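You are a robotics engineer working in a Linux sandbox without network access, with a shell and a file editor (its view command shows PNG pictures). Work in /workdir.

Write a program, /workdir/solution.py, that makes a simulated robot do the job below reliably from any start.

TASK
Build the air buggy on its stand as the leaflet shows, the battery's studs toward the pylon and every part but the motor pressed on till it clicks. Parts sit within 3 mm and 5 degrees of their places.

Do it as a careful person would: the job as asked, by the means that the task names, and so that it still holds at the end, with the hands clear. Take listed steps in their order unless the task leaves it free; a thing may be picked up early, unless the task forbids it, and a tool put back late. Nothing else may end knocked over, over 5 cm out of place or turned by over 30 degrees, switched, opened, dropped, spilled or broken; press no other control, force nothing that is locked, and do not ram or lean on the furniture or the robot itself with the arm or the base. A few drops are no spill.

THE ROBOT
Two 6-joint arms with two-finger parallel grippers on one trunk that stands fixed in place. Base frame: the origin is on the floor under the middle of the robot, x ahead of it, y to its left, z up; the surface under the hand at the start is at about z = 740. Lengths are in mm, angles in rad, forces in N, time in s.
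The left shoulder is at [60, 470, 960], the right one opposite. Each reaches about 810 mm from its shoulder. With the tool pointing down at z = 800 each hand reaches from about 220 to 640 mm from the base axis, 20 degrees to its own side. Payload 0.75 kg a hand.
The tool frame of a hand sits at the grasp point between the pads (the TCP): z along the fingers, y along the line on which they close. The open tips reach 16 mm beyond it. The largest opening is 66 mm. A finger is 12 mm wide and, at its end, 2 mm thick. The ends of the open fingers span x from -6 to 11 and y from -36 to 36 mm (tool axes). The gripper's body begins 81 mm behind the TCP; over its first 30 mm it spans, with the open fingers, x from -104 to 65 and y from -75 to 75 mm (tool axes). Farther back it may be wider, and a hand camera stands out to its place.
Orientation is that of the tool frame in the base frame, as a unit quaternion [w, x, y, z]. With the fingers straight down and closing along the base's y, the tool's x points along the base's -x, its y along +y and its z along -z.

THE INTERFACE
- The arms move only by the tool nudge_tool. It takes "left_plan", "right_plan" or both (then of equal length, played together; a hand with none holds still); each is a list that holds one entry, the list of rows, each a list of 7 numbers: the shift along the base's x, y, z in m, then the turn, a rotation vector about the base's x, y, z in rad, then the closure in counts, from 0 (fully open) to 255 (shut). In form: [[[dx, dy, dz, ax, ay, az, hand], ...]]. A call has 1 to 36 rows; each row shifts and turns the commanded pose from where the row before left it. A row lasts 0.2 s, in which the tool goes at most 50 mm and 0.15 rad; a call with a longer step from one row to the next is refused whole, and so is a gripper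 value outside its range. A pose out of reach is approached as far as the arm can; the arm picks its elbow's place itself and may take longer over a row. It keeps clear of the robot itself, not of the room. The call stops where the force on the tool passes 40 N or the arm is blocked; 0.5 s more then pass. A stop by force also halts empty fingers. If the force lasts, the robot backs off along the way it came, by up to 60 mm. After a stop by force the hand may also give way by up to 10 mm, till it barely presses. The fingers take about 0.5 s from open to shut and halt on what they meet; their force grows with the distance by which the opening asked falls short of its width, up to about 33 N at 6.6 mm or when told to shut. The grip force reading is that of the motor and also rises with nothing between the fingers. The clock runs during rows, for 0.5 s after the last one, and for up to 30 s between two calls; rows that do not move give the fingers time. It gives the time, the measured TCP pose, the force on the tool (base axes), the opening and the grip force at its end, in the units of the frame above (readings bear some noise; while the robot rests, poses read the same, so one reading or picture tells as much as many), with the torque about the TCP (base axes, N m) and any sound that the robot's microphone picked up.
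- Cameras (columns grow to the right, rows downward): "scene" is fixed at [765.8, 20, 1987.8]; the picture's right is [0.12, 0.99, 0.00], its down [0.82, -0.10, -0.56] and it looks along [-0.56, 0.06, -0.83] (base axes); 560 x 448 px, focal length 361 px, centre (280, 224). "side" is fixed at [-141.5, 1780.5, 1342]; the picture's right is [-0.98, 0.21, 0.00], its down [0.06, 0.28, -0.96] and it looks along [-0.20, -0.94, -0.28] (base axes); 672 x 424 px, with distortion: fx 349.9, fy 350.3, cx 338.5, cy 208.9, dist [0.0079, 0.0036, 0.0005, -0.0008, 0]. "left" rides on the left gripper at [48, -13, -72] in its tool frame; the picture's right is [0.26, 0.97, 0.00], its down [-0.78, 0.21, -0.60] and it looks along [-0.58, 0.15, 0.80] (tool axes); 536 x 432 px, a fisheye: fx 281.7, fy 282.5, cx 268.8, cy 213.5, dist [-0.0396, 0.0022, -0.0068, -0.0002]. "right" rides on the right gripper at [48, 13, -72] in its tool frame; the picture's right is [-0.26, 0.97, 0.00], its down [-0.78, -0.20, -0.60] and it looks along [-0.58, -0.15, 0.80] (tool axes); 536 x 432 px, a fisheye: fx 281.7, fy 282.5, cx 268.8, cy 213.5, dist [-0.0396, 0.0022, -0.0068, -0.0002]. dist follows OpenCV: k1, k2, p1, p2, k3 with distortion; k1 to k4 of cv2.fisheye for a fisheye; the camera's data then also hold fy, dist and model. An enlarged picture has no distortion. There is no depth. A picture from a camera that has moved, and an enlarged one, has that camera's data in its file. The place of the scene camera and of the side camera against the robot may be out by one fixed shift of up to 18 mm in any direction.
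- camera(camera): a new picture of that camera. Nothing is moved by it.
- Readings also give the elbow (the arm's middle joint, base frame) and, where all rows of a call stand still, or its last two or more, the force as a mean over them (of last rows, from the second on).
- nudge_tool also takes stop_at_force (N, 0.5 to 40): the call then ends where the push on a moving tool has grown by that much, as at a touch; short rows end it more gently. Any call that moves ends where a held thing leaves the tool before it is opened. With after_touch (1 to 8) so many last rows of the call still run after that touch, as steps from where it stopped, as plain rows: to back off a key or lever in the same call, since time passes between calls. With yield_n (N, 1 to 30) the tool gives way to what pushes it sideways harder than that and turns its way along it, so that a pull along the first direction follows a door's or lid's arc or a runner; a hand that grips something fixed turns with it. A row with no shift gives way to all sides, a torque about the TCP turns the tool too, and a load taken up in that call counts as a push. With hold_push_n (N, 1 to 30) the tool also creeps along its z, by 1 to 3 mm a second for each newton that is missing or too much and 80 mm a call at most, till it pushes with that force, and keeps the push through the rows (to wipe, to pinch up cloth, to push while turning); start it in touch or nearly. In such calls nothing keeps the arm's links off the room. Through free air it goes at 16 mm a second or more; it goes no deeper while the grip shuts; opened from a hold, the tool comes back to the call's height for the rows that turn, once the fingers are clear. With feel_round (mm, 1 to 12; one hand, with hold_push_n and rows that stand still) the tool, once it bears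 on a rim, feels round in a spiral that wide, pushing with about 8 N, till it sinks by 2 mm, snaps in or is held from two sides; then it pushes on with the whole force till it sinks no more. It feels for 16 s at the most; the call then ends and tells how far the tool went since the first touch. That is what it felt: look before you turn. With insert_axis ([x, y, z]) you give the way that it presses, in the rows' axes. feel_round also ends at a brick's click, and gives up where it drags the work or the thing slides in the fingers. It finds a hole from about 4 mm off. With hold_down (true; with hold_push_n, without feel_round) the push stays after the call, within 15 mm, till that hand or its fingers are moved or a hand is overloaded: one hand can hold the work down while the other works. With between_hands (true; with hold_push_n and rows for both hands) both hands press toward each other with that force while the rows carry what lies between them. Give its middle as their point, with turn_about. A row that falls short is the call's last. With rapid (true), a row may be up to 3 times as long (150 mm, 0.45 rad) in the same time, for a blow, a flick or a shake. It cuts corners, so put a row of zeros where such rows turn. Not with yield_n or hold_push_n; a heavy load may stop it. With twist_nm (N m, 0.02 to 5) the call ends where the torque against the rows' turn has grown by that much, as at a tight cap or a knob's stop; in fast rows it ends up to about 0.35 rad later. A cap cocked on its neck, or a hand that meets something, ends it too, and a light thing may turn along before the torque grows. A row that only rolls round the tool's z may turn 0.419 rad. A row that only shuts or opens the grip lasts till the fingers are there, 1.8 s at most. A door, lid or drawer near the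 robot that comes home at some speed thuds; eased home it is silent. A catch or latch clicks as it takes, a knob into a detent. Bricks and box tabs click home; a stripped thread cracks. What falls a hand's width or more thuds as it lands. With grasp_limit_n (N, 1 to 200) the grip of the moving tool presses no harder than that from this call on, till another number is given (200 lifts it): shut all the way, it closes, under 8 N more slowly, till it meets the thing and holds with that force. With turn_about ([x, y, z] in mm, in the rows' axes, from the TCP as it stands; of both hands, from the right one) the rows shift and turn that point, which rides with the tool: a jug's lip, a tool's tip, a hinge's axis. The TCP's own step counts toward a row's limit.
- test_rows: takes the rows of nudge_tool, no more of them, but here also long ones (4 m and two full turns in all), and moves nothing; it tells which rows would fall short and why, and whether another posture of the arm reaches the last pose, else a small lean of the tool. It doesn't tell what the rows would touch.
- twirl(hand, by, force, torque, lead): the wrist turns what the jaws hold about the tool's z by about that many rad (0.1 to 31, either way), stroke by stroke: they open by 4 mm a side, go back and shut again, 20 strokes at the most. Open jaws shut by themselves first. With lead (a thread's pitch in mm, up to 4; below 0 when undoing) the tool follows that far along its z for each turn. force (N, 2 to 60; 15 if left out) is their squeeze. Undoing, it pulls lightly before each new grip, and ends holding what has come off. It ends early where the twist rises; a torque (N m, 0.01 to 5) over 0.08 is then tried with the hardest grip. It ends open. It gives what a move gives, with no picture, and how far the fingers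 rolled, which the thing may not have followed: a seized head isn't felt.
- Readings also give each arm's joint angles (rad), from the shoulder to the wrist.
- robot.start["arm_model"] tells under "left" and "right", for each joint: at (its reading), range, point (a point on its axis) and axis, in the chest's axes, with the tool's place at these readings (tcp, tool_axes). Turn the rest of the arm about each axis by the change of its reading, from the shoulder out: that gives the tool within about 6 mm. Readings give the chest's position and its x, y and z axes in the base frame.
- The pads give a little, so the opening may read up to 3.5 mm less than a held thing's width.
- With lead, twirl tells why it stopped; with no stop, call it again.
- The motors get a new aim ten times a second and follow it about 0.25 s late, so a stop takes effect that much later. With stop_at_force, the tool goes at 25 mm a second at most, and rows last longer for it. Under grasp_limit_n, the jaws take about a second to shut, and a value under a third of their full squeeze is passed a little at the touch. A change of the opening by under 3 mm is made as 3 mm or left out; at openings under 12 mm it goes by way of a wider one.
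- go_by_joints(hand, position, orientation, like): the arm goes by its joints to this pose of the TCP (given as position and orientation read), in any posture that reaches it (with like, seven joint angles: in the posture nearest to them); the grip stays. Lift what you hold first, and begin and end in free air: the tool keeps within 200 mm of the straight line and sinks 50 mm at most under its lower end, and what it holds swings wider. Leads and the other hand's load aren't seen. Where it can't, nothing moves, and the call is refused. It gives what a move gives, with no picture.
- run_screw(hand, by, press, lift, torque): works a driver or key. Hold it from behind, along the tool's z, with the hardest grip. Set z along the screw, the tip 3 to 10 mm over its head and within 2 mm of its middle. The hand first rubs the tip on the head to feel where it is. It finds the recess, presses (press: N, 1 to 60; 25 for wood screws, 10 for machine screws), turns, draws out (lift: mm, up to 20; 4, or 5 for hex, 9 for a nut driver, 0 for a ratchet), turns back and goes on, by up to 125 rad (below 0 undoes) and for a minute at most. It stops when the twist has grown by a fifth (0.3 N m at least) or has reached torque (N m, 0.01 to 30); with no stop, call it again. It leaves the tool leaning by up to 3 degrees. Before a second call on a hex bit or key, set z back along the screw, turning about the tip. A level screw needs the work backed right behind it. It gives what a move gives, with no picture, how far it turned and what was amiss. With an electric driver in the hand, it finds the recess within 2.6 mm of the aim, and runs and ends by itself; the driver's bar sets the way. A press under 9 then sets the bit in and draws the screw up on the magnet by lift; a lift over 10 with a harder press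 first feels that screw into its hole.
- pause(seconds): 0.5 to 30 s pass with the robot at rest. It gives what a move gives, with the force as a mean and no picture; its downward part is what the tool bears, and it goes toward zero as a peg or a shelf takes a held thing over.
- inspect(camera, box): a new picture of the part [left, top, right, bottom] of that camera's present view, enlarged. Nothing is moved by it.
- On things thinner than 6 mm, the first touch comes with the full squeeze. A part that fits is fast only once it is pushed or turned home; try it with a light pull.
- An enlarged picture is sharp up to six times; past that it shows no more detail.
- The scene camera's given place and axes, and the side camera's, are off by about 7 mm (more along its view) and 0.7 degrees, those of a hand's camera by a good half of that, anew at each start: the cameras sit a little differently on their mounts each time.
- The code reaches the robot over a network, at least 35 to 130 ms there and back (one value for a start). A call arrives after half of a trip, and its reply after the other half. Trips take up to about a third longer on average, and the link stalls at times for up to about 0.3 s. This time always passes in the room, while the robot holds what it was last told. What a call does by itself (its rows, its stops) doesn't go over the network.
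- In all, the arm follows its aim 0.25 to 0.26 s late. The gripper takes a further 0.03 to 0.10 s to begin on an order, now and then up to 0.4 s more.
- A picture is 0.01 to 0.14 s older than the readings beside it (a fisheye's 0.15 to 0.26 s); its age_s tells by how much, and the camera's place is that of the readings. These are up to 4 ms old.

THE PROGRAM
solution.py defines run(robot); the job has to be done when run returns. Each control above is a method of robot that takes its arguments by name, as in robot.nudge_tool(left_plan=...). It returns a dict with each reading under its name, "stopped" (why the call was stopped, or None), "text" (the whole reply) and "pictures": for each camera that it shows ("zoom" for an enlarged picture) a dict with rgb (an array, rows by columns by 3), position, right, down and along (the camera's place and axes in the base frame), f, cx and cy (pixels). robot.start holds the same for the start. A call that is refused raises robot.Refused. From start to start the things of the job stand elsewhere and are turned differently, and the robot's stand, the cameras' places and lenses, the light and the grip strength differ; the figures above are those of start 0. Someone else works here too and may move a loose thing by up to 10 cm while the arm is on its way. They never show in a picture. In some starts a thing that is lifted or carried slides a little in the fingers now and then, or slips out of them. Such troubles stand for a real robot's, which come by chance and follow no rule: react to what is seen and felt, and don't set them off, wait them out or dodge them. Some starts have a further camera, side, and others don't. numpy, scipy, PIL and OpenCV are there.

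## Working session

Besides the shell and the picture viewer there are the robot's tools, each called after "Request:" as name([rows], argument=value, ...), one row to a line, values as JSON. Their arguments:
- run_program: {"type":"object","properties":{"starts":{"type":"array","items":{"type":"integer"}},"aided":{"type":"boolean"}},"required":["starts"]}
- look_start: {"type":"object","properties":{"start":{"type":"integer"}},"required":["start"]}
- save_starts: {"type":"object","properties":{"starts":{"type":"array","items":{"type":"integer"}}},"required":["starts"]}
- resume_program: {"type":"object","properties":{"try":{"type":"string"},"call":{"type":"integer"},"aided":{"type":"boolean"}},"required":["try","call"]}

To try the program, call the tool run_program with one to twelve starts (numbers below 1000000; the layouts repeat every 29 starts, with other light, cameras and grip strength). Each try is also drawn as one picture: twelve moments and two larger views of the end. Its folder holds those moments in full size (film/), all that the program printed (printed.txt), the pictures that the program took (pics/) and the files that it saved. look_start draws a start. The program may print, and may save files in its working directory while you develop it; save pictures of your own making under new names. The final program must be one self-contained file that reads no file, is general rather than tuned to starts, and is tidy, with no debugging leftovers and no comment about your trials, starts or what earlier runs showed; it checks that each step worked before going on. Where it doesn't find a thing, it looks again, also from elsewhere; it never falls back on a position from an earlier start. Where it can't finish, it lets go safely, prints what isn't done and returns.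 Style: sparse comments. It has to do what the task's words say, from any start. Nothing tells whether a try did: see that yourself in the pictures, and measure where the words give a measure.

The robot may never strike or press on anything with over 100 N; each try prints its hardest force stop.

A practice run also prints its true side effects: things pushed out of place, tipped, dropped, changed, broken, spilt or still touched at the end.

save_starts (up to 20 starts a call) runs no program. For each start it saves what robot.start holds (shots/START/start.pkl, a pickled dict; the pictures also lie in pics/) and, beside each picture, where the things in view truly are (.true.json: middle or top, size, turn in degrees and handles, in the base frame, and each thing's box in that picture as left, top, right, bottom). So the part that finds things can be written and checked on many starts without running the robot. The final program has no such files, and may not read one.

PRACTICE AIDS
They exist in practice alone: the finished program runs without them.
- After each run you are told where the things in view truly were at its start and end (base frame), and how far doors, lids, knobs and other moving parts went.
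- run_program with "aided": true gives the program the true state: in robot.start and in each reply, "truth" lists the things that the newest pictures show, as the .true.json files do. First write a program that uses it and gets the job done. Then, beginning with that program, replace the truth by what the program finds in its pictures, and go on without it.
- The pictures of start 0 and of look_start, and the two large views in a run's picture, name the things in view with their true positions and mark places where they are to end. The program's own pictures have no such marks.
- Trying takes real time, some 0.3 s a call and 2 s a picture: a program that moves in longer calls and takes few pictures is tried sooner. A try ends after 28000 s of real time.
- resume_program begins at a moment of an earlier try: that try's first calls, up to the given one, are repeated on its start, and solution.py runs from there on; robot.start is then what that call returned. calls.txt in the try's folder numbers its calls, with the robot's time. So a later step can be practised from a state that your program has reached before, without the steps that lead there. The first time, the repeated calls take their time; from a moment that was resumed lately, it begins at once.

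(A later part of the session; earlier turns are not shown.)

```bash
cd /workdir/dev && cat a_geom.py b_vision.py c_models.py
```

```text
"""Builds the air buggy with two soft arms, guided by edge models fitted to the hand cameras' pictures.

Lengths are in mm, angles in rad, forces in N. Poses are 4x4 matrices. Every part is modelled as it
sits on the finished buggy: x across it, y toward the pylon, z up.
"""
import functools
import itertools

import cv2
import numpy as np
from scipy.spatial import ConvexHull
from scipy.spatial.transform import Rotation

X, Y, Z = np.eye(3)
DEG = np.pi / 180


class Trouble(Exception):
    pass


# ---------------------------------------------------------------- poses

def turn(vector):
    return cv2.Rodrigues(np.asarray(vector, float))[0]


def turn_of(matrix):
    return Rotation.from_matrix(matrix).as_rotvec()


def pose(place=(0, 0, 0), rotation=np.eye(3)):
    out = np.eye(4)
    out[:3, :3], out[:3, 3] = rotation, place
    return out


def spin(vector):
    return pose(rotation=turn(vector))


def inverse(a):
    return pose(-a[:3, :3].T @ a[:3, 3], a[:3, :3].T)


def carry(a, points):
    return np.asarray(points, float) @ a[:3, :3].T + a[:3, 3]


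def shifted(a, step):
    """The pose moved by step[:3] and turned about its own origin by step[3:], in the outer axes."""
    return pose(a[:3, 3] + step[:3], turn(step[3:]) @ a[:3, :3] if len(step) > 3 else a[:3, :3])


def gap(a, b):
    """The step that takes pose a to pose b."""
    return np.r_[b[:3, 3] - a[:3, 3], turn_of(b[:3, :3] @ a[:3, :3].T)]


def size(v):
    return np.linalg.norm(v, axis=-1)


def unit(v):
    return v / (size(v)[..., None] + 1e-12)


def skew(v):
    return np.cross(np.eye(3), v)


def lever(frame, point):
    """What a step of the frame, in its own axes, does to a pose that rides on it at the point."""
    axes = frame[:3, :3]
    return np.block([[axes, skew(frame[:3, 3] - point) @ axes], [0 * axes, axes]])


def spread(shift, tilt, axes=np.eye(3)):
    """Covariance of a step, from its deviations (mm, degrees) along the given axes."""
    both = np.kron(np.eye(2), axes)
    return both @ np.diag(np.r_[np.ones(3) * shift, np.ones(3) * tilt * DEG] ** 2) @ both.T


# ---------------------------------------------------------------- shapes

class Solid:
    """A convex piece of a shape. A plain one only hides or blocks; its edges aren't looked for."""

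    def __init__(self, points, plain=False):
        hull = ConvexHull(np.asarray(points, float))
        self.points, self.plain = hull.points[hull.vertices], plain
        self.planes = np.unique(hull.equations.round(5), axis=0)
        self.low, self.high, self.volume = self.points.min(0), self.points.max(0), hull.volume
        self.middle = (self.low + self.high) / 2
        self.radius = size(self.points - self.middle).max()
        normals = hull.equations[:, :3]
        self.edges = [(*hull.points[np.delete(hull.simplices[i], k)], normals[i], normals[j])
                      for i, near in enumerate(hull.neighbors) for k, j in enumerate(near)
                      if i < j and normals[i] @ normals[j] < 0.9999]

    def distance(self, points):
        return (points @ self.planes[:, :3].T + self.planes[:, 3]).max(1)

    def blocks(self, points, eye):
        """Which of the sight lines from the points to the eye pass through the piece."""
        rays, out = eye - points, np.zeros(len(points), bool)
        along = np.clip(((self.middle - points) * rays).sum(1) / (rays * rays).sum(1), 0, 1)
        near = size(points + along[:, None] * rays - self.middle) < self.radius
        if near.any():
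            slope = rays[near] @ self.planes[:, :3].T + 1e-9
            cut = -(points[near] @ self.planes[:, :3].T + self.planes[:, 3] + 0.04) / slope
            out[near] = np.where(slope < 0, cut, 0).max(1).clip(0) < np.where(slope > 0, cut, 1).min(1).clip(None, 1)
        return out


def corners(xs, ys, zs):
    return list(itertools.product(*[(-v, v) if np.isscalar(v) else v for v in (xs, ys, zs)]))


def block(xs, ys, zs, plain=False):
    return Solid(corners(xs, ys, zs), plain)


def bevelled(x, y, low, high, bevel):
    return Solid(corners(x, y, (low, high - bevel)) + corners(x - bevel, y - bevel, [high]))


def ring(radius, height, at=(0, 0), axis=2, sides=32):
    angle = np.arange(sides) * 2 * np.pi / sides
    points = np.c_[at[0] + radius * np.cos(angle), at[1] + radius * np.sin(angle)]
    return np.insert(points, axis, height, axis=1)


def lathe(profile, at=(0, 0), axis=2, sides=32, plain=False):
    return Solid(np.vstack([ring(r, h, at, axis, sides) for r, h in profile]), plain)


def walls(axis, outer, thick, half, low, high, chamfer, middle=0):
    """Two facing walls across the x or y axis, with their inner top edges chamfered."""
    inner = outer - thick
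    section = [(outer, low), (outer, high), (inner + chamfer, high), (inner, high - chamfer), (inner, low)]
    return [Solid(np.array([(s * a, b, z) if axis == 0 else (b, s * a, z) for a, z in section for b in (-half, half)]) + middle * Y)
            for s in (-1, 1)]


def frame(x, y, thick, *heights):
    return walls(0, x, thick, y, *heights) + walls(1, y, thick, x, *heights)


class Shape:
    """Convex solids and closed outlines drawn on them, with points sampled along all their edges."""

    def __init__(self, solids, outlines=(), pitch=0.8):
        self.solids, self.outlines = solids, outlines
        self.points = np.vstack([s.points for s in solids])
        self.low, self.high = self.points.min(0), self.points.max(0)
        self.middle, self.radius = (self.low + self.high) / 2, size(self.high - self.low) / 2
        edges = [e for s in solids if not s.plain for e in s.edges]
        count = len(edges)
        for line, normal in outlines:
            line = np.asarray(line, float)
            edges += [(a, b, normal, normal) for a, b in zip(line, np.roll(line, -1, 0))]
        rows = []
        for k, (a, b, n1, n2) in enumerate(edges):
            n = max(1, round(size(b - a) / pitch))
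            rows += [np.r_[a + (b - a) * (i + 0.5) / n, (b - a) / n, n1, n2, k >= count] for i in range(n)]
        rows = np.reshape(rows, (-1, 13))
        rows = rows[(rows[:, 12] > 0) | ~self.seam(rows)]
        self.at, self.run, self.left, self.right = (rows[:, i:i + 3] for i in (0, 3, 6, 9))
        self.crease = ((self.left * self.right).sum(1) < 0.88) | (rows[:, 12] > 0)
        skin = np.vstack([np.linspace(a, b, int(size(b - a) / max(2, size(b - a) / 12)) + 2) for s in solids for a, b, *_ in s.edges])
        self.skin = skin[np.unique((skin / 1.5).round(), axis=0, return_index=True)[1]]

    def distance(self, points):
        return np.min([s.distance(points) for s in self.solids], axis=0)

    def nearest(self, points, limit):
        """The least distance of the points from the shape, or the limit."""
        points = points[((points > self.low - limit) & (points < self.high + limit)).all(1)]
        for solid in self.solids if len(points) else ():
            near = points[((points > solid.low - limit) & (points < solid.high + limit)).all(1)]
            limit = min(limit, solid.distance(near).min()) if len(near) else limit
        return limit

    def seam(self, rows):
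        """Edge samples that are buried, or where the face goes on in a neighbouring solid."""
        at, run = rows[:, :3], unit(rows[:, 3:6])
        out = self.distance(at) < -0.02
        for mine, other in ((rows[:, 6:9], rows[:, 9:12]), (rows[:, 9:12], rows[:, 6:9])):
            onward = np.cross(run, mine)
            beyond = at + 0.1 * onward * np.sign((onward * other).sum(1))[:, None]
            out |= ((self.distance(beyond - 0.01 * mine) < 0) & (self.distance(beyond + 0.01 * mine) > 0)
                    & (self.distance(at + 0.03 * unit(mine + other)) > 0))
        return out

    def hides(self, points, eye):
        out = np.zeros(len(points), bool)
        for solid in self.solids:
            out[~out] = solid.blocks(points[~out], eye)
        return out

    def seen(self, eye):
        """The edge samples that show from the eye, as creases or as the outline."""
        a, b = ((eye - self.at) * self.left).sum(1) > 0, ((eye - self.at) * self.right).sum(1) > 0
        index = np.flatnonzero(np.where(self.crease, a | b, a != b))
        return index[~self.hides(self.at[index], eye)]


def clearance(first, second, limit):
    """The least distance between two lists of (shape, pose), or the limit."""
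    for (a, at), (b, bt) in itertools.product(first, second):
        if size(carry(at, a.middle) - carry(bt, b.middle)) < a.radius + b.radius + limit:
            between = inverse(at) @ bt
            limit = min(a.nearest(carry(between, b.skin), limit), b.nearest(carry(inverse(between), a.skin), limit))
        if limit <= 0:
            break
    return limit


def joined(bodies):
    return Shape([Solid(carry(at, s.points), s.plain) for shape, at in bodies for s in shape.solids],
                 [(carry(at, line), at[:3, :3] @ normal) for shape, at in bodies for line, normal in shape.outlines])


# ---------------------------------------------------------------- pictures

class Picture:
    """An enlarged, undistorted picture with its edge strength by direction."""

    def __init__(self, data, camera=np.eye(4)):
        self.camera = camera
        self.rgb, self.f, self.centre = data['rgb'], data['f'], np.array([data['cx'], data['cy']]) - 0.5
        self.limit = np.array(self.rgb.shape[1::-1])
        self.smooth = cv2.GaussianBlur(self.rgb.astype(np.float32), (0, 0), 0.9)
        gx, gy = (cv2.Sobel(self.smooth, -1, *order, scale=1 / 8) for order in ((1, 0), (0, 1)))
        self.tensor = np.dstack([(gx * gx).sum(2), (gx * gy).sum(2), (gy * gy).sum(2)])
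        light = cv2.GaussianBlur(self.smooth.mean(2), (0, 0), 3)
        self.floor = 0.9 + 0.016 * light + 0.8 * np.sqrt(np.median(self.tensor[..., 0] + self.tensor[..., 2]))
        self.maps = {}

    def project(self, points):
        return self.f * points[:, :2] / np.maximum(points[:, 2:], 1) + self.centre

    def ray(self, pixel):
        return unit(np.r_[(pixel - self.centre) / self.f, 1])

    def inside(self, pixels, border=4):
        return ((pixels > border) & (pixels < self.limit - 1 - border)).all(-1)

    @staticmethod
    def strength(tensor, nx, ny, floor):
        across = tensor[..., 0] * nx * nx + 2 * tensor[..., 1] * nx * ny + tensor[..., 2] * ny * ny
        along = tensor[..., 0] + tensor[..., 2] - across
        clean = np.maximum(np.sqrt(np.abs(across)) - 1.5 * np.sqrt(np.abs(along)), 0) / floor
        return np.sqrt(np.abs(across)), clean ** 2 / (1 + clean ** 2)

    def edges_near(self, pixels, normals, reach):
        """For each pixel the offset along its normal to the likeliest edge, and how sure that edge is."""
        steps = np.arange(-np.ceil(reach) - 1, np.ceil(reach) + 1.1, 0.5)
        grid = (pixels[:, None] + steps[:, None] * normals[:, None]).astype(np.float32)
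        tensor, floor = (cv2.remap(m, grid, None, cv2.INTER_LINEAR, borderMode=cv2.BORDER_REPLICATE)
                         for m in (self.tensor, self.floor))
        raw, sure = self.strength(tensor, normals[:, :1], normals[:, 1:], floor)
        before, here, after = raw[:, :-4], raw[:, 2:-2], raw[:, 4:]
        peak = (here >= raw[:, 1:-3]) & (here > raw[:, 3:-1]) & (here > before) & (here > after)
        best = (peak * sure[:, 2:-2] * np.exp(-(steps[2:-2] / reach) ** 2 * 1.5)).argmax(1)
        pick = np.arange(len(pixels)), best
        fine = 0.5 * (after[pick] - before[pick]) / np.maximum(2 * here[pick] - before[pick] - after[pick], 1e-6)
        return steps[2:-2][best] + np.clip(fine, -0.6, 0.6), (peak * sure[:, 2:-2])[pick]

    def votes(self, pixels, normals, weights, reach, cell):
        """Mean edge support of the pixels for each shift by whole cells within the reach."""
        if cell not in self.maps:
            angles = np.arange(12) * np.pi / 12
            maps = [self.strength(self.tensor, np.float32(np.cos(a)), np.float32(np.sin(a)), self.floor)[1] for a in angles]
            self.maps[cell] = np.stack([cv2.GaussianBlur(cv2.dilate(m, np.ones((cell | 1, cell | 1))), (0, 0), 0.5 * cell)
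                                        [::cell, ::cell] for m in maps])
        n = int(np.ceil(reach / cell))
        windows = np.lib.stride_tricks.sliding_window_view(
            np.pad(self.maps[cell], ((0, 0), (n, n + 1), (n, n + 1))), (2 * n + 1, 2 * n + 1), axis=(1, 2))
        way = np.round(np.arctan2(normals[:, 1], normals[:, 0]) * 12 / np.pi).astype(int) % 12
        u, v = np.round(pixels / cell).astype(int).T
        return np.tensordot(weights / weights.sum(), windows[way, v, u], 1), np.arange(-n, n + 1) * cell


class Fit:
    """Fits a shape's pose to a picture. Inside, poses are in the camera's frame.

    screens are (shape, pose) pairs that may hide it; riders are shapes that hide it and move with it.
    """

    def __init__(self, picture, shape, screens=(), riders=()):
        self.picture, self.shape, self.riders = picture, shape, riders
        self.screens = [(s, inverse(at) @ picture.camera) for s, at in screens]

    def samples(self, at):
        eye = inverse(at)[:3, 3]
        index = self.shape.seen(eye)
        for shape in self.riders:
            index = index[~shape.hides(self.shape.at[index], eye)]
        for shape, back in self.screens:
            index = index[~shape.hides(carry(back @ at, self.shape.at[index]), back[:3, 3])]
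        return index

    def trace(self, at, index):
        points = carry(at, self.shape.at[index])
        pixels = self.picture.project(points)
        run = self.picture.project(points + self.shape.run[index] @ at[:3, :3].T) - pixels
        keep = self.picture.inside(pixels) & (points[:, 2] > 15)
        return points[keep], pixels[keep], unit(run[keep, ::-1] * [1, -1]), size(run[keep])

    def slide(self, at, index, reach):
        """The edge support after the best of the sideways shifts up to the reach (mm), and that pose."""
        points, pixels, normals, length = self.trace(at, index)
        if len(points) < 12:
            return 0, at
        scale = self.picture.f / np.median(points[:, 2])
        reach = max(reach * scale, 4)
        thin = slice(None, None, len(points) // 300 + 1)
        votes, shifts = self.picture.votes(pixels[thin], normals[thin], length[thin], reach, 2 if reach < 25 else 4 if reach < 60 else 6)
        votes = votes * (1 - 0.1 * (shifts[:, None] ** 2 + shifts ** 2) / reach ** 2)
        v, u = np.unravel_index(votes.argmax(), votes.shape)
        return votes.max(), shifted(at, np.array([shifts[u], shifts[v], 0]) / scale)

    def equations(self, at, index, reach):
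        points, pixels, normals, length = self.trace(at, index)
        if not len(points):
            return np.zeros((0, 6)), length, length, length
        offset, sure = self.picture.edges_near(pixels, normals, reach)
        slope = np.c_[normals, -(normals * points[:, :2]).sum(1) / points[:, 2]] * (self.picture.f / points[:, 2:])
        return np.c_[slope, np.cross(points - at[:3, 3], slope)], offset, sure, length

    def refine(self, at, prior, doubt, reaches=(9, 7, 5, 4, 3, 2.5, 2, 2)):
        """Returns the share of the edges that the picture bears out, the pose and its covariance."""
        belief = np.linalg.inv(doubt)
        for k, reach in enumerate(reaches):
            if k % 4 == 0:
                index = self.samples(at)
            slope, offset, sure, length = self.equations(at, index, reach)
            step, pull = np.zeros(6), gap(at, prior)
            for _ in range(3):
                weight = sure * length / 25 / (1 + ((offset - slope @ step) / (0.3 * reach)) ** 2) ** 2
                firm = belief + slope.T @ (slope * weight[:, None])
                step = np.linalg.solve(firm, belief @ pull + slope.T @ (weight * offset))
            at = shifted(at, step)
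        support = (length * np.minimum(2 * sure, 1) * np.exp(-((offset - slope @ step) / 1.4) ** 2)).sum()
        return support / (length.sum() + 60), at, np.linalg.inv(firm)

    def best(self, guesses, doubt, tries=8, keep=4):
        """The best fit near any of the guessed poses. Takes and gives poses and covariances in the base frame."""
        camera = self.picture.camera
        axes = np.kron(np.eye(2), camera[:3, :3])
        doubt = axes.T @ doubt @ axes
        reach = 2.5 * np.sqrt(np.diag(doubt)[:2].max())
        draws = np.random.default_rng(0).normal(size=(tries, 6)) @ np.linalg.cholesky(doubt).T
        draws[0], starts = 0, []
        for prior in inverse(camera) @ np.reshape(guesses, (-1, 4, 4)):
            index, ray = self.samples(prior), unit(prior[:3, 3])
            starts += [(*self.slide(shifted(prior, np.r_[ray * (ray @ d[:3]), d[3:]]), index, reach), prior) for d in draws]
        fits = []
        for _, at, prior in sorted(starts, key=lambda s: -s[0])[:keep]:
            score, at, covariance = self.refine(at, prior, doubt)
            fits.append((score - 0.002 * gap(prior, at) @ np.linalg.solve(doubt, gap(prior, at)), at, prior))
        _, at, prior = max(fits, key=lambda f: f[0])
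        score, at, covariance = self.refine(at, prior, doubt, (5, 3, 2, 2))
        shown(self, at, score)  #dev
        return score, camera @ at, axes @ covariance @ axes.T


# ---------------------------------------------------------------- the kit

MAT = -32


def chassis():
    solids = [block(28, (-98, 85), (-4.6, 0)), *frame(16, 26.8, 2.5, 0, 8, 1.2), *frame(13.2, 10.2, 2.8, 0, 12, 1.2, 62),
              block(38, 30, (MAT, -4.6), True), block(23, 50, (MAT, -4.6), True)]
    for s in (-1, 1):
        solids += [lathe([(2.5, 0), (2.5, 9.2), (1.7, 10)], (s * 16, -89)), lathe([(6.8, 0), (6.8, 11)], (s * 7, -54)),
                   block((s * 29, s * 35), 26, (-4.6, 1), True)]
        for y in (-58, 58):
            solids += [lathe([(2, s * 30), (2, s * 39.4), (1.4, s * 40)], (y, -10), 0, 16),
                       lathe([(4, s * 28), (4, s * 30)], (y, -10), 0, 16),
                       block((s * 24, s * 28), (y - 7, y + 7), (-15, -4.6), True)]
    return Shape(solids, [(ring(3.37, 11, (s * 7, -54)), Z) for s in (-1, 1)])


def wheel():
    tyre = lathe([(19.2, -6.5), (21, -5), (21, 5), (19.2, 6.5)], axis=0, sides=48)
    rings = ((15, -1), (15, 1), (5, -1), (3.3, -1), (4.5, 1))
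    return Shape([tyre], [(ring(r, s * 6.5, axis=0), s * X) for r, s in rings])


def battery():
    body = Solid(corners(13.25, (-24, 21), (0, 16)) + corners(12.05, (-22.8, 19.8), [17.2]))
    return Shape([body] + [lathe([(3.2, 21), (3.2, 24)], (x, 8.2), 1) for x in (-6.3, 6.3)])


def cab():
    roof = Solid(corners(17, (-16, 27), [21]) + corners(15, (-4, 25), [36]))
    lines = [(ring(4.2, 47, (0, 11)), Z),
             ([(-14, -14.7, 22.9), (14, -14.7, 22.9), (13, -5.9, 33.9), (-13, -5.9, 33.9)], unit(np.array([0, -5, 4])))]
    lines += [([(s * 16.75, -9, 24), (s * 16.75, 21, 24), (s * 15.45, 20, 34), (s * 15.45, -2, 34)], s * X) for s in (-1, 1)]
    return Shape([block(18.65, 29.5, (0, 21)), roof, lathe([(7, 36), (7, 47)], (0, 11))], lines)


def switch():
    return Shape([bevelled(13, 8, 0, 12.7, 1), lathe([(5, 12.7), (5, 15.7), (4, 16.7)])]
                 + [lathe([(1.4, -10), (2, -9.4), (2, 0)], (x, 0), sides=16) for x in (-7, 7)])


def bumper():
    return Shape([block(30, 7, (0, 13.5))], [(ring(2.85, 13.5, (x, 0)), Z) for x in (-16, 16)])


def pylon():
    head = Solid(corners(10, 7, [40]) + corners(12.9, 15.5, (44, 47)))
    return Shape([block(10, 7, (0, 40)), head, *walls(0, 12.9, 2.6, 12.9, 47, 53, 1.2), *walls(1, 15.5, 2.6, 12.9, 47, 51, 1)])


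def motor():
    section = np.array([(i * x, 0, k * z) for x, z in ((5.8, 7.5), (8.3, 5.4), (9.7, 2.5), (10, 0)) for i in (-1, 1) for k in (-1, 1)])
    can = Solid(np.vstack([section * [1 - b / 10, 0, 1 - b / 7.5] + y * Y for y, b in ((-12.5, .9), (-11.6, 0), (11.6, 0), (12.5, .9))]))
    return Shape([can, lathe([(3, 12.5), (3, 14)], axis=1, sides=16), lathe([(1, 14), (1, 22)], axis=1, sides=12)],
                 [([(-5, -7.5, s * 7.5), (5, -7.5, s * 7.5)], s * Z) for s in (-1, 1)])


def clamp():
    return Shape([bevelled(15.5, 8, 13.2, 17.2, 1.2)] + [block((s * 15.5, s * 13), 8, (0, 13.2)) for s in (-1, 1)])


def beacon():
    return Shape([lathe([(7, 0), (7, 10.7)]), lathe([(6, 10.7), (6, 16), (5.5, 20.2), (2.5, 23)]),
                  lathe([(1.4, -10), (2, -9.4), (2, 0)], sides=16)])


def propeller():
    stations = np.array([(6, 3.1, 1.5), (9, 5.1, 2.6), (13, 7.5, 3.1), (17, 9.3, 3), (21, 9.8, 3), (24.5, 8.7, 3), (27.3, 6.6, 3), (29.5, 3.7, 1.8)])
    solids, lines = [lathe([(6.2, 2), (6.2, 15), (5.2, 16)], axis=1)], []
    for k in range(3):
        lead, trail = (carry(spin(Y * k * 120 * DEG), stations[:, [1, 2, 0]] * [s, s, 1] + 7.15 * Y) for s in (1, -1))
        lines.append((np.vstack([lead, trail[::-1]]), Y))
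        inner = [0.9 * a + 0.1 * b for a, b in ((lead, trail), (trail, lead))]
        solids += [Solid([edge[j] - t * Y for edge in inner for j in (i, i + 1) for t in (0.3, 1)], True) for i in range(len(lead) - 1)]
    return Shape(solids, lines)


def turns(axis, count):
    return np.array([spin(axis * 2 * np.pi * k / count) for k in range(count)])


class Kind:
    """A kind of part.

    It goes on along `way`, touching its seat over the last `travel` mm. `twins` are the turns that leave it
    looking the same. `sites` are the (middle, axis, width, cost) of its grips.
    It is laid out in the pose `stored` above the mat, maybe in a holder.
    """

    def __init__(self, name, shape, colour, seats, travel, sites, way=-Z, twins=turns(Z, 1), stored=pose(), holder=None):
        self.name, self.shape, self.colour, self.seats, self.travel, self.sites = name, shape, colour, seats, travel, sites
        self.way, self.twins, self.stored, self.holder = way, twins, stored, holder and Shape(holder)


def tube(radius, height, x=0):
    return lathe([(radius, -height), (radius, -0.2)], (x, 0), sides=16, plain=True)


CHASSIS = Kind('chassis', chassis(), 'wood', [], 0, [], stored=pose(-MAT * Z))
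WHEEL = Kind('wheel', wheel(), 'black', [pose((s * 36.7, y, -10), turn(Z * np.pi * (s < 0))) for s in (1, -1) for y in (-58, 58)], 10,
             [((x, 0, 0), Y, 42, c) for x, c in ((0, 0), (2, .3), (-2, .5))], way=-X, twins=turns(X, 24),
             stored=pose(21 * Z), holder=[block(10, 12, (-21, -13), True), block(7, 17, (-21, -17.5), True)])
BATTERY = Kind('battery', battery(), 'purple', [pose()], 8,
               [((0, -1.5, z), X, 26.5, c) for z, c in ((8.6, 0), (13, .2), (15, .6), (16.5, 1.5))]
               + [((0, -1.5, 8.6), Z, 17.2, 1)])
CAB = Kind('cab', cab(), 'teal', [pose()], 17.2,
           [((0, y, z), X, 37.3, c) for y, z, c in ((0, 12, 0), (0, 16, .3), (-12, 14, 1), (12, 14, 1))]
           + [((0, 0, 14), Y, 59, 3)])
SWITCH = Kind('switch', switch(), 'red', [pose((0, -54, 11))], 10,
              [((0, 0, z), axis, w, c) for axis, w in ((X, 26), (Y, 16)) for z, c in ((6, 0), (8.5, .3), (10.5, 1))],
              twins=turns(Z, 2), stored=pose(11.3 * Z), holder=[tube(7, 11.3, x) for x in (-7, 7)])
BUMPER = Kind('bumper', bumper(), 'white', [pose((0, -89, 0))], 10,
              [((0, 0, z), Y, 14, c) for z, c in ((6.75, 0), (9, .3), (11, 1))] + [((0, 0, 6.75), Z, 13.5, 1), ((0, 0, 8), X, 60, 4)],
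              twins=turns(Z, 2))
PYLON = Kind('pylon', pylon(), 'blue', [pose((0, 62, 0))], 12,
             [((0, 0, 47), X, 25.8, 0), ((0, 0, 46.5), Y, 31, 0), ((0, 0, 28), X, 20, 0), ((0, 0, 24), Y, 14, 0)],
             twins=turns(Z, 2), holder=[block(15.7, 12.7, (0, 12), True)])
MOTOR = Kind('motor', motor(), 'red', [pose((0, 62, 54.5))], 6,
             [((0, 0, z), X, 20, c) for z, c in ((0, 0), (2.5, .2), (4, .6), (5.5, 2))] + [((0, 0, 0), Z, 15, 2)],
             twins=turns(Y, 2), stored=pose(15.3 * Z), holder=[block(10, 12, (-15.3, -7.6), True)])
CLAMP = Kind('clamp', clamp(), 'yellow', [pose((0, 62, 48.8))], 13.2,
             [((0, 0, z), X, 31, c) for z, c in ((12, 0), (8.6, .5))] + [((x, 0, 11), Y, 16, 3) for x in (-11, 11)],
             twins=turns(Z, 2))
BEACON = Kind('beacon', beacon(), 'red', [pose((0, 11, 47))], 10,
              [((0, 0, z), X, 14, c) for z, c in ((6, 0), (8, .3), (10, 1))],
              twins=turns(Z, 24), stored=pose(11.3 * Z), holder=[tube(8.3, 11.3)])
PROPELLER = Kind('propeller', propeller(), 'orange', list(pose((0, 76.3, 54.5)) @ turns(Y, 24)[:8]), 8,
                 [((0, y, 0), turn(Y * a * DEG) @ X, 12.4, c) for a in range(0, 60, 15) for y, c in ((12, 0), (13.5, .4), (15, 1), (16, 2))],
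                 way=-Y, twins=turns(Y, 3), stored=pose(12 * Z, turn(X * 90 * DEG)),
                 holder=[lathe([(4, -12), (4, 0)], axis=1, sides=16, plain=True)])
LEAFLET = [WHEEL] * 4 + [BATTERY, CAB, SWITCH, BUMPER, PYLON, MOTOR, CLAMP, BEACON, PROPELLER]
BACKDROP = Shape([Solid(corners((170, 400), 250, [MAT]) + corners((280, 400), 250, [190]), True)])

PAD = 13


@functools.cache
def hand(opening, body=True):
    """The gripper in its tool frame; only the fingers' ends have edges to look for."""
    solids = [block(28, 75, (-125, -81), True), block((-104, 65), 28, (-140, -81), True),
              block((30, 72), 35, (-110, -73), True), block(35, 50, (-230, -125), True)] if body else []
    for s in (-1, 1):
        tip, knee, root = (np.array(corners(xs, (s * (opening / 2 + a), s * (opening / 2 + b)), [z])) for xs, a, b, z in
                           ((4.9, -0.15, 2, 16), ((-17.4, 12.3), 3.4, 17.8, -20), ((-33, 25), 8, 31, -70)))
        solids += [Solid(np.vstack([tip, knee])), Solid(np.vstack([knee, root]), True)]
    return Shape(solids)
```

```bash
cd /workdir/dev && cat d_kin.py e_arm.py f_plan.py
```

```text
# ---------------------------------------------------------------- the arms' geometry

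SIDE = {'left': -1, 'right': 1}
UPPER, FORE, HAND = np.array([60., 0, 300]), 300., 199.7
LOWEST = np.array([-3.05, -1.81, 0.30, -3.05, -1.83, -3.05])
HIGHEST = np.array([3.05, 1.22, 3.10, 3.05, 2.19, 3.05])


def chain(shoulder, q):
    """The tool's pose, and a point on and the direction of each joint's axis."""
    waist = turn(Z * q[0])
    upper = waist @ turn(Y * q[1])
    fore = upper @ turn(Y * q[2])
    rolled = fore @ turn(Z * q[3])
    tool = rolled @ turn(Y * q[4]) @ turn(Z * q[5])
    elbow = shoulder + upper @ UPPER
    wrist = elbow + FORE * fore[:, 2]
    return (pose(wrist + HAND * tool[:, 2], tool), np.array([shoulder, shoulder, elbow, wrist, wrist, wrist]),
            np.array([Z, waist[:, 1], waist[:, 1], fore[:, 2], rolled[:, 1], tool[:, 2]]))


def jacobian(shoulder, q, point=(0, 0, 0)):
    tool, points, axes = chain(shoulder, q)
    return np.vstack([np.cross(axes, carry(tool, point) - points).T, axes.T])


def joints_for(shoulder, tools):
    """Joint angles (elbow up, wrist bent down) for one or many tool poses; NaN where they are out of reach."""
    tools = np.asarray(tools)
    x, y, z = np.moveaxis(tools[..., :3, 3] - HAND * tools[..., :3, 2] - shoulder, -1, 0)
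    out, length, upper = np.hypot(x, y), np.sqrt(x * x + y * y + z * z), size(UPPER)
    bend = (length ** 2 - upper ** 2 - FORE ** 2) / (2 * upper * FORE)
    bend = np.arccos(np.where(np.abs(bend) < 1, bend, np.nan))
    lift = np.arctan2(out, z) - np.arctan2(FORE * np.sin(bend), upper + FORE * np.cos(bend))
    crank, waist, slope = np.arctan2(UPPER[0], UPPER[2]), np.arctan2(y, x), lift + bend
    cw, sw, cs, ss = np.cos(waist), np.sin(waist), np.cos(slope), np.sin(slope)
    fore = np.stack([np.stack(axis, -1) for axis in ((cw * cs, sw * cs, -ss), (-sw, cw, 0 * cw), (cw * ss, sw * ss, cs))], -2)
    m = fore @ tools[..., :3, :3]
    return np.stack([waist, lift - crank, bend + crank, np.arctan2(m[..., 1, 2], m[..., 0, 2]),
                     np.arccos(np.clip(m[..., 2, 2], -1, 1)), np.arctan2(m[..., 2, 1], -m[..., 2, 0])], -1)


# ---------------------------------------------------------------- moving an arm

STIFFNESS = np.array([55, 290, 265, 150, 175, 20]) * 1000.
PLAY = np.array([2, 14, 5, 2.5, 3, 3]) / 1000
OPEN = 66


class Stopped(Trouble):
    pass


class Arm:
    """One arm: its calibration, and moves that allow for the sag and the friction of its joints."""

    def __init__(self, robot, name):
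        self.robot, self.name = robot, name
        self.shoulder = np.array([60, -470 * SIDE[name], 960.])
        self.flips = np.array([SIDE[name], 1, 1, SIDE[name], 1, SIDE[name]])
        self.offsets, self.base = np.zeros(6), self.shoulder.copy()
        self.sag, self.side, self.closure, self.clicks = np.array([0, -0.02, 0, 0, 0, 0]), np.zeros(6), 0, 0
        self.read(robot.start)
        self.lens = robot.start['pictures'].get(name) or robot.camera(camera=name)['pictures'][name]
        axes = Rotation.from_matrix(np.array([self.lens[k] for k in ('right', 'down', 'along')]).T).as_matrix()
        self.mount = inverse(chain(self.shoulder, self.q)[0]) @ pose(self.lens['position'], axes)
        self.home = pose([230, -400 * SIDE[name], 1010], np.diag([-1, 1, -1]))

    def read(self, reply):
        q = np.delete(reply[self.name + '_joint angles'], 2) * self.flips
        slope = jacobian(self.shoulder, q)[:3]
        miss = reply[self.name + '_position'] - chain(self.shoulder, q)[0][:3, 3]
        self.q = q + slope.T @ np.linalg.solve(slope @ slope.T + 1e4 * np.eye(3), miss)
        self.width = reply[self.name + '_grip_width']
        self.force = np.array(reply.get(self.name + '_mean force', reply[self.name + '_force']))
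        self.clicks += 'click' in reply['text']
        trace(self, reply)  #dev

    def pose_at(self, q):
        return chain(self.base, q + self.offsets)[0]

    def joints(self, tools):
        return joints_for(self.base, tools) - self.offsets

    @property
    def tool(self):
        return self.pose_at(self.q)

    @property
    def camera(self):
        return self.tool @ self.mount

    def jump(self, tool):
        """Goes through free air to a commanded pose, which also tells where the command stands."""
        self.aim = self.joints(tool) + self.sag
        aim = chain(self.shoulder, self.aim)[0]
        self.read(self.robot.go_by_joints(hand=self.name, position=aim[:3, 3].tolist(),
                                          orientation=np.roll(Rotation.from_matrix(aim[:3, :3]).as_quat(), 1).tolist(),
                                          like=np.insert(self.aim * self.flips, 2, 0).tolist()))
        self.side = np.zeros(6)

    def send(self, aims):
        rows, last = [], chain(self.shoulder, self.aim)[0]
        for aim in aims:
            step = gap(last, chain(self.shoulder, aim)[0])
            for q in np.linspace(self.aim, aim, int(max(size(step[:3]) / 40, size(step[3:]) / 0.125)) + 2)[1:]:
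                tool = chain(self.shoulder, q)[0]
                rows.append([*(gap(last, tool) * [.001, .001, .001, 1, 1, 1]).round(9).tolist(), self.closure])
                last = tool
            self.aim = aim
        for k in range(0, len(rows), 36):
            reply = self.robot.nudge_tool(**{self.name + '_plan': [rows[k:k + 36]]})
            self.read(reply)
            if reply['stopped']:
                self.aim = self.q + self.sag
                raise Stopped(f'the {self.name} arm was stopped: {reply["stopped"]}')

    def follow(self, path):
        aims, last = [], self.q
        for q in path:
            self.side = np.clip(self.side + (q - last) / 0.002, -1, 1)
            aims.append(q + self.sag + PLAY * self.side)
            last = q
        self.send(aims + aims[-1:])
        self.sag += 0.4 * np.clip(self.aim - self.q - self.sag - PLAY * self.side, -0.02, 0.02)

    def slide(self, goal, pace=8):
        """A straight move that slows toward its end."""
        start = self.tool
        step = gap(start, goal)
        share = np.linspace(0, 1, int(1.5 * max(size(step[:3]), 200 * size(step[3:])) / pace) + 3)[1:]
        path = self.joints([shifted(start, step * s) for s in 1 - (1 - share) ** 1.5])
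        if np.isnan(path).any():
            raise Trouble(f'the {self.name} arm cannot reach that far')
        self.follow(path)

    def miss(self, goal, point):
        tool = self.tool
        return np.r_[carry(goal, point) - carry(tool, point), gap(tool, goal)[3:]]

    def correct(self, goal, point, way, slack):
        """One small step toward the goal. The point of the tool frame counts most, and less along the way."""
        weight = np.kron(np.diag([1., 20]), np.eye(3))
        weight[:3, :3] -= (1 - slack) * np.outer(way, way)
        slope = weight @ jacobian(self.base, self.q + self.offsets, point)
        miss, lag = weight @ self.miss(goal, point), self.aim - self.q - self.sag
        effort = np.array([10., 10, 10, 5, 5, 1])
        step = np.linalg.solve(slope.T @ slope + np.diag(effort ** 2), slope.T @ miss)
        if step[1] * lag[1] < 0.3 * PLAY[1] * abs(step[1]) and abs(step[1]) < 0.004:
            effort[1] = 2000
            step = np.linalg.solve(slope.T @ slope + np.diag(effort ** 2), slope.T @ miss)
        moving, sign = np.abs(step) * size(slope.T) > 0.15, np.sign(step)
        lag = np.where(moving, sign * np.clip(sign * lag, 0.6 * PLAY, 2 * PLAY + 0.008), lag)
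        self.side = np.where(moving, sign, self.side)
        self.send([self.q + 0.85 * step + self.sag + lag] * 2)

    def settle(self, goal, point=PAD * Z, way=Z, across=0.35, along=0.8, tries=10):
        for _ in range(tries + 1):
            miss = self.miss(goal, point)
            ahead = miss[:3] @ way
            if size(miss[:3] - ahead * way) < across and abs(ahead) < along and size(miss[3:]) < 1.2 * DEG:
                return True
            self.correct(goal, point, way, 1 if abs(ahead) > along else 0.3)
        return False

    def bear(self, force, point):
        """Presses with the force at the point of the tool frame, and gives way to all other sides."""
        slope = jacobian(self.base, self.q + self.offsets, point)
        onward = np.linalg.solve(slope.T @ slope + np.eye(6), slope[:3].T @ unit(force)) * (size(force) > 0)
        self.side = np.clip(onward / 0.001, -1, 1)
        aim = self.q + self.sag + PLAY * self.side + slope[:3].T @ force / STIFFNESS
        self.send(np.linspace(self.aim, aim, 3)[[1, 2, 2, 2]])

    def grip(self, width):
        closure = int(np.clip(round((OPEN - width) * 255 / OPEN), 0, 255))
        if closure != self.closure:
            self.closure = closure
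            self.send([self.aim] * 3)

    def fingers(self, body=True):
        return hand(round(2 * self.width) / 2, body)

    def photograph(self, points, margin):
        """An enlarged picture round the points, or None if they are out of view."""
        seen = carry(inverse(self.camera), points)
        seen = seen[seen[:, 2] > 0.4 * size(seen)]
        if not len(seen):
            return None
        flat = seen[:, :2] / seen[:, 2:]
        half = max(np.ptp(flat, axis=0).max() / 2 + margin / seen[:, 2].mean(), 0.14)
        square = (flat.min(0) + flat.max(0)) / 2 + half * np.array([(-1, -1), (-1, 1), (1, -1), (1, 1)])
        lens = self.lens
        matrix = np.array([[lens['f'], 0, lens['cx']], [0, lens['fy'], lens['cy']], [0, 0, 1.]])
        u, v = np.sort(cv2.fisheye.distortPoints(square[None], matrix, np.array(lens['dist'], float))[0].T)
        left, top, right, bottom = np.clip([u[1], v[1], u[2], v[2]], 0, np.tile(lens['rgb'].shape[1::-1], 2)).round().astype(int).tolist()
        if min(right - left, bottom - top) < 24:
            return None
        return Picture(self.robot.inspect(camera=self.name, box=[left, top, right, bottom])['pictures']['zoom'], self.camera)


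# ---------------------------------------------------------------- choosing poses and ways

ATTITUDES = np.array([spin(lean * DEG * (turn(Z * way * DEG) @ X)) @ spin(Z * roll * DEG) @ spin(Y * np.pi)
                      for lean in (0, 15, 30, 45, 60) for way in range(0, 360, 30 if lean else 360) for roll in range(0, 360, 20)])
YAWS = turns(Z, 24)


def raised(poses, step):
    out = np.array(poses)
    out[..., :3, 3] += step
    return out


def strain(arm, tools):
    """How awkward the tool poses are for the arm; infinite where it cannot work."""
    q = arm.joints(tools)
    cost = (((1.05 - q[..., 2]).clip(0) / 0.25) ** 2 + ((0.8 - q[..., 4]).clip(0) / 0.3) ** 2 + 0.3 * q[..., 3] ** 2
            + 0.03 * q[..., 5] ** 2 + 2 * (1 + tools[..., 2, 2]) ** 2)
    fine = ((q > LOWEST + 0.15) & (q < HIGHEST - 0.15)).all(-1) & (q[..., 4] > 0.3) & (np.abs(q[..., 3]) < 2.4)
    return np.where(fine, cost, np.inf)


def effort(arm, tools, floor):
    """The strain of working at the tool poses, with room to lift the hand and its body clear of the floor."""
    body = np.vstack([s.points for s in hand(50).solids[:4]])
    cost = np.full(tools.shape[:-2], np.inf)
    free = (tools[..., 2, 2] < 0.1) & ((tools[..., 2, :3] @ body.T).min(-1) + tools[..., 2, 3] > floor + 12)
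    cost[free] = np.maximum(strain(arm, tools[free]), strain(arm, raised(tools[free], 35 * Z)))
    return cost


@functools.cache
def grips(kind):
    """Tool poses in the part's frame that hold it, with their widths and costs."""
    found = []
    for middle, axis, width, cost in kind.sites:
        first = kind.way if abs(kind.way @ axis) < 0.5 else Y
        for angle, y in itertools.product(range(0, 360, 10), (axis, -axis)):
            z = turn(axis * angle * DEG) @ first
            grip = pose(middle - PAD * z, np.c_[np.cross(y, z), y, z])
            if clearance([(hand(width + 1.5), grip)], [(kind.shape, pose())], 1) > 0.1:
                found.append((grip, width, cost))
    return [np.array(column) for column in zip(*found)]


@functools.cache
def rests(kind):
    """The poses above the mat in which the part can lie, most stable first, without their twins."""
    solids = kind.shape.solids
    hull = ConvexHull(kind.shape.points - np.average([s.middle for s in solids], 0, [s.volume for s in solids]))
    found = []
    for k in np.argsort(-hull.equations[:, 3]):
        down, corner = hull.equations[k, :3], hull.points[hull.simplices[k]]
        if (np.linalg.solve(corner.T, down) > -1e-3).all() and all((kind.twins[:, :3, :3] @ down @ d).max() < 0.96 for d in found):
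            found.append(down)
    turned = [Rotation.align_vectors([-Z], [down])[0].as_matrix() for down in found]
    return np.array([pose(-(kind.shape.points @ r[2]).min() * Z, r) for r in turned])


def smooth(a, b, pace):
    """Joint angles from a to b, starting and ending gently."""
    length = max(size((b - a)[:3] * [550, 550, 350]) / pace, np.abs(b - a)[3:].sum() / 0.11)
    share = np.linspace(0, 1, int(1.3 * length) + 3)[1:, None]
    return a + (b - a) * (share - 0.6 * np.sin(2 * np.pi * share) / (2 * np.pi))


def route(arm, goal, load, obstacles):
    """The lowest clear way through the joints to the goal. The load is a list of (shape, pose in the tool frame)."""
    def bodies(q):
        tool = arm.pose_at(q)
        return [(shape, tool @ at) for shape, at in [(arm.fingers(), pose()), *load]]

    def lowest(q):
        return min(carry(at, shape.points)[:, 2].min() for shape, at in bodies(q))

    def lifted(q, height):
        for _ in range(3):
            q = q - np.eye(6)[1] * max(0, height - lowest(q)) / size(arm.pose_at(q)[:2, 3] - arm.base[:2])
        return q

    start, end = arm.q, arm.joints(goal)
    if np.isnan(end).any():
        raise Trouble(f'the {arm.name} arm cannot reach that far')
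    margins = [max(0.8 * clearance(bodies(q), obstacles, 20) - 1, 0.01) for q in (start, end)]
    for rise in (0, 15, 30, 45, 60, 80, 110, 150):
        height = min(lowest(start), lowest(end)) + rise
        corners_ = [start, lifted(start, height), lifted(end, height), end]
        cruise = smooth(*corners_[1:3], 12)
        if all(clearance(bodies(q), obstacles, 16) >= min(14, *(m + 200 * size(q - e) for m, e in zip(margins, (start, end))))
               for q in cruise):
            return np.vstack([smooth(a, b, 30) for a, b in zip(corners_, corners_[1:]) if size(a - b) > 1e-4] + [[end]])
    raise Trouble(f'the {arm.name} arm finds no free way')


def retreat(tool):
    return unit(Z - tool[:3, 2])


def crowding(tool, opening, obstacles):
    room = min(clearance([(hand(min(opening, OPEN)), raised(tool, back * retreat(tool)))], obstacles, 5 + back / 5) - back / 5
               for back in (0, 12))
    return np.inf if room < 0.8 else ((5 - room) / 2.5) ** 2


def first_move(arms, kind, starts, stops, seats, holds, floor, obstacles):
    """The cheapest chain of grips that takes a part from one of the starts, by way of stops, to one of the seats.

    Returns its cost and its first move: the start, the arm, the tool's pose and opening there, and the next place.
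    """
    frames, widths, costs = holds
    places = np.array([*starts, *stops, *seats])
    tools = places[:, None, None] @ (kind.twins @ frames[:, None])
    table = np.array([effort(arm, tools, floor) for arm in arms])
    least, checked = table.min(3), set()
    toll = np.r_[[np.inf] * len(starts), [5] * len(stops), [0] * len(seats)]
    seated = np.arange(len(places)) >= len(places) - len(seats)
    while True:
        value = np.where(seated, 0, np.inf)
        for _ in range(4 if len(stops) else 1):
            onward = least + (value + toll)[:, None]
            total = least + (costs + onward.min(1))[:, None]
            value = np.where(seated, 0, total.min((0, 2)))
        start = here = value[:len(starts)].argmin()
        if not np.isfinite(value[start]):
            return np.inf, None
        moves, known = [], len(checked)
        while not seated[here] and len(moves) < 4:
            a, g = np.unravel_index(total[:, here].argmin(), total[:, here].shape)
            there = onward[a, :, g].argmin()
            moves.append((start, arms[a], tools[here, g, table[a, here, g].argmin()], widths[g], places[there]))
            for p in (here, there):
                t = table[a, p, g].argmin()
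                if (p, g, t) not in checked:
                    checked.add((p, g, t))
                    table[:, p, g, t] += crowding(tools[p, g, t], widths[g] + 8, obstacles(p if p < len(starts) else start))
                    least[:, p, g] = table[:, p, g].min(1)
            here = there
        if len(checked) == known:
            return value[start], moves[0]
```

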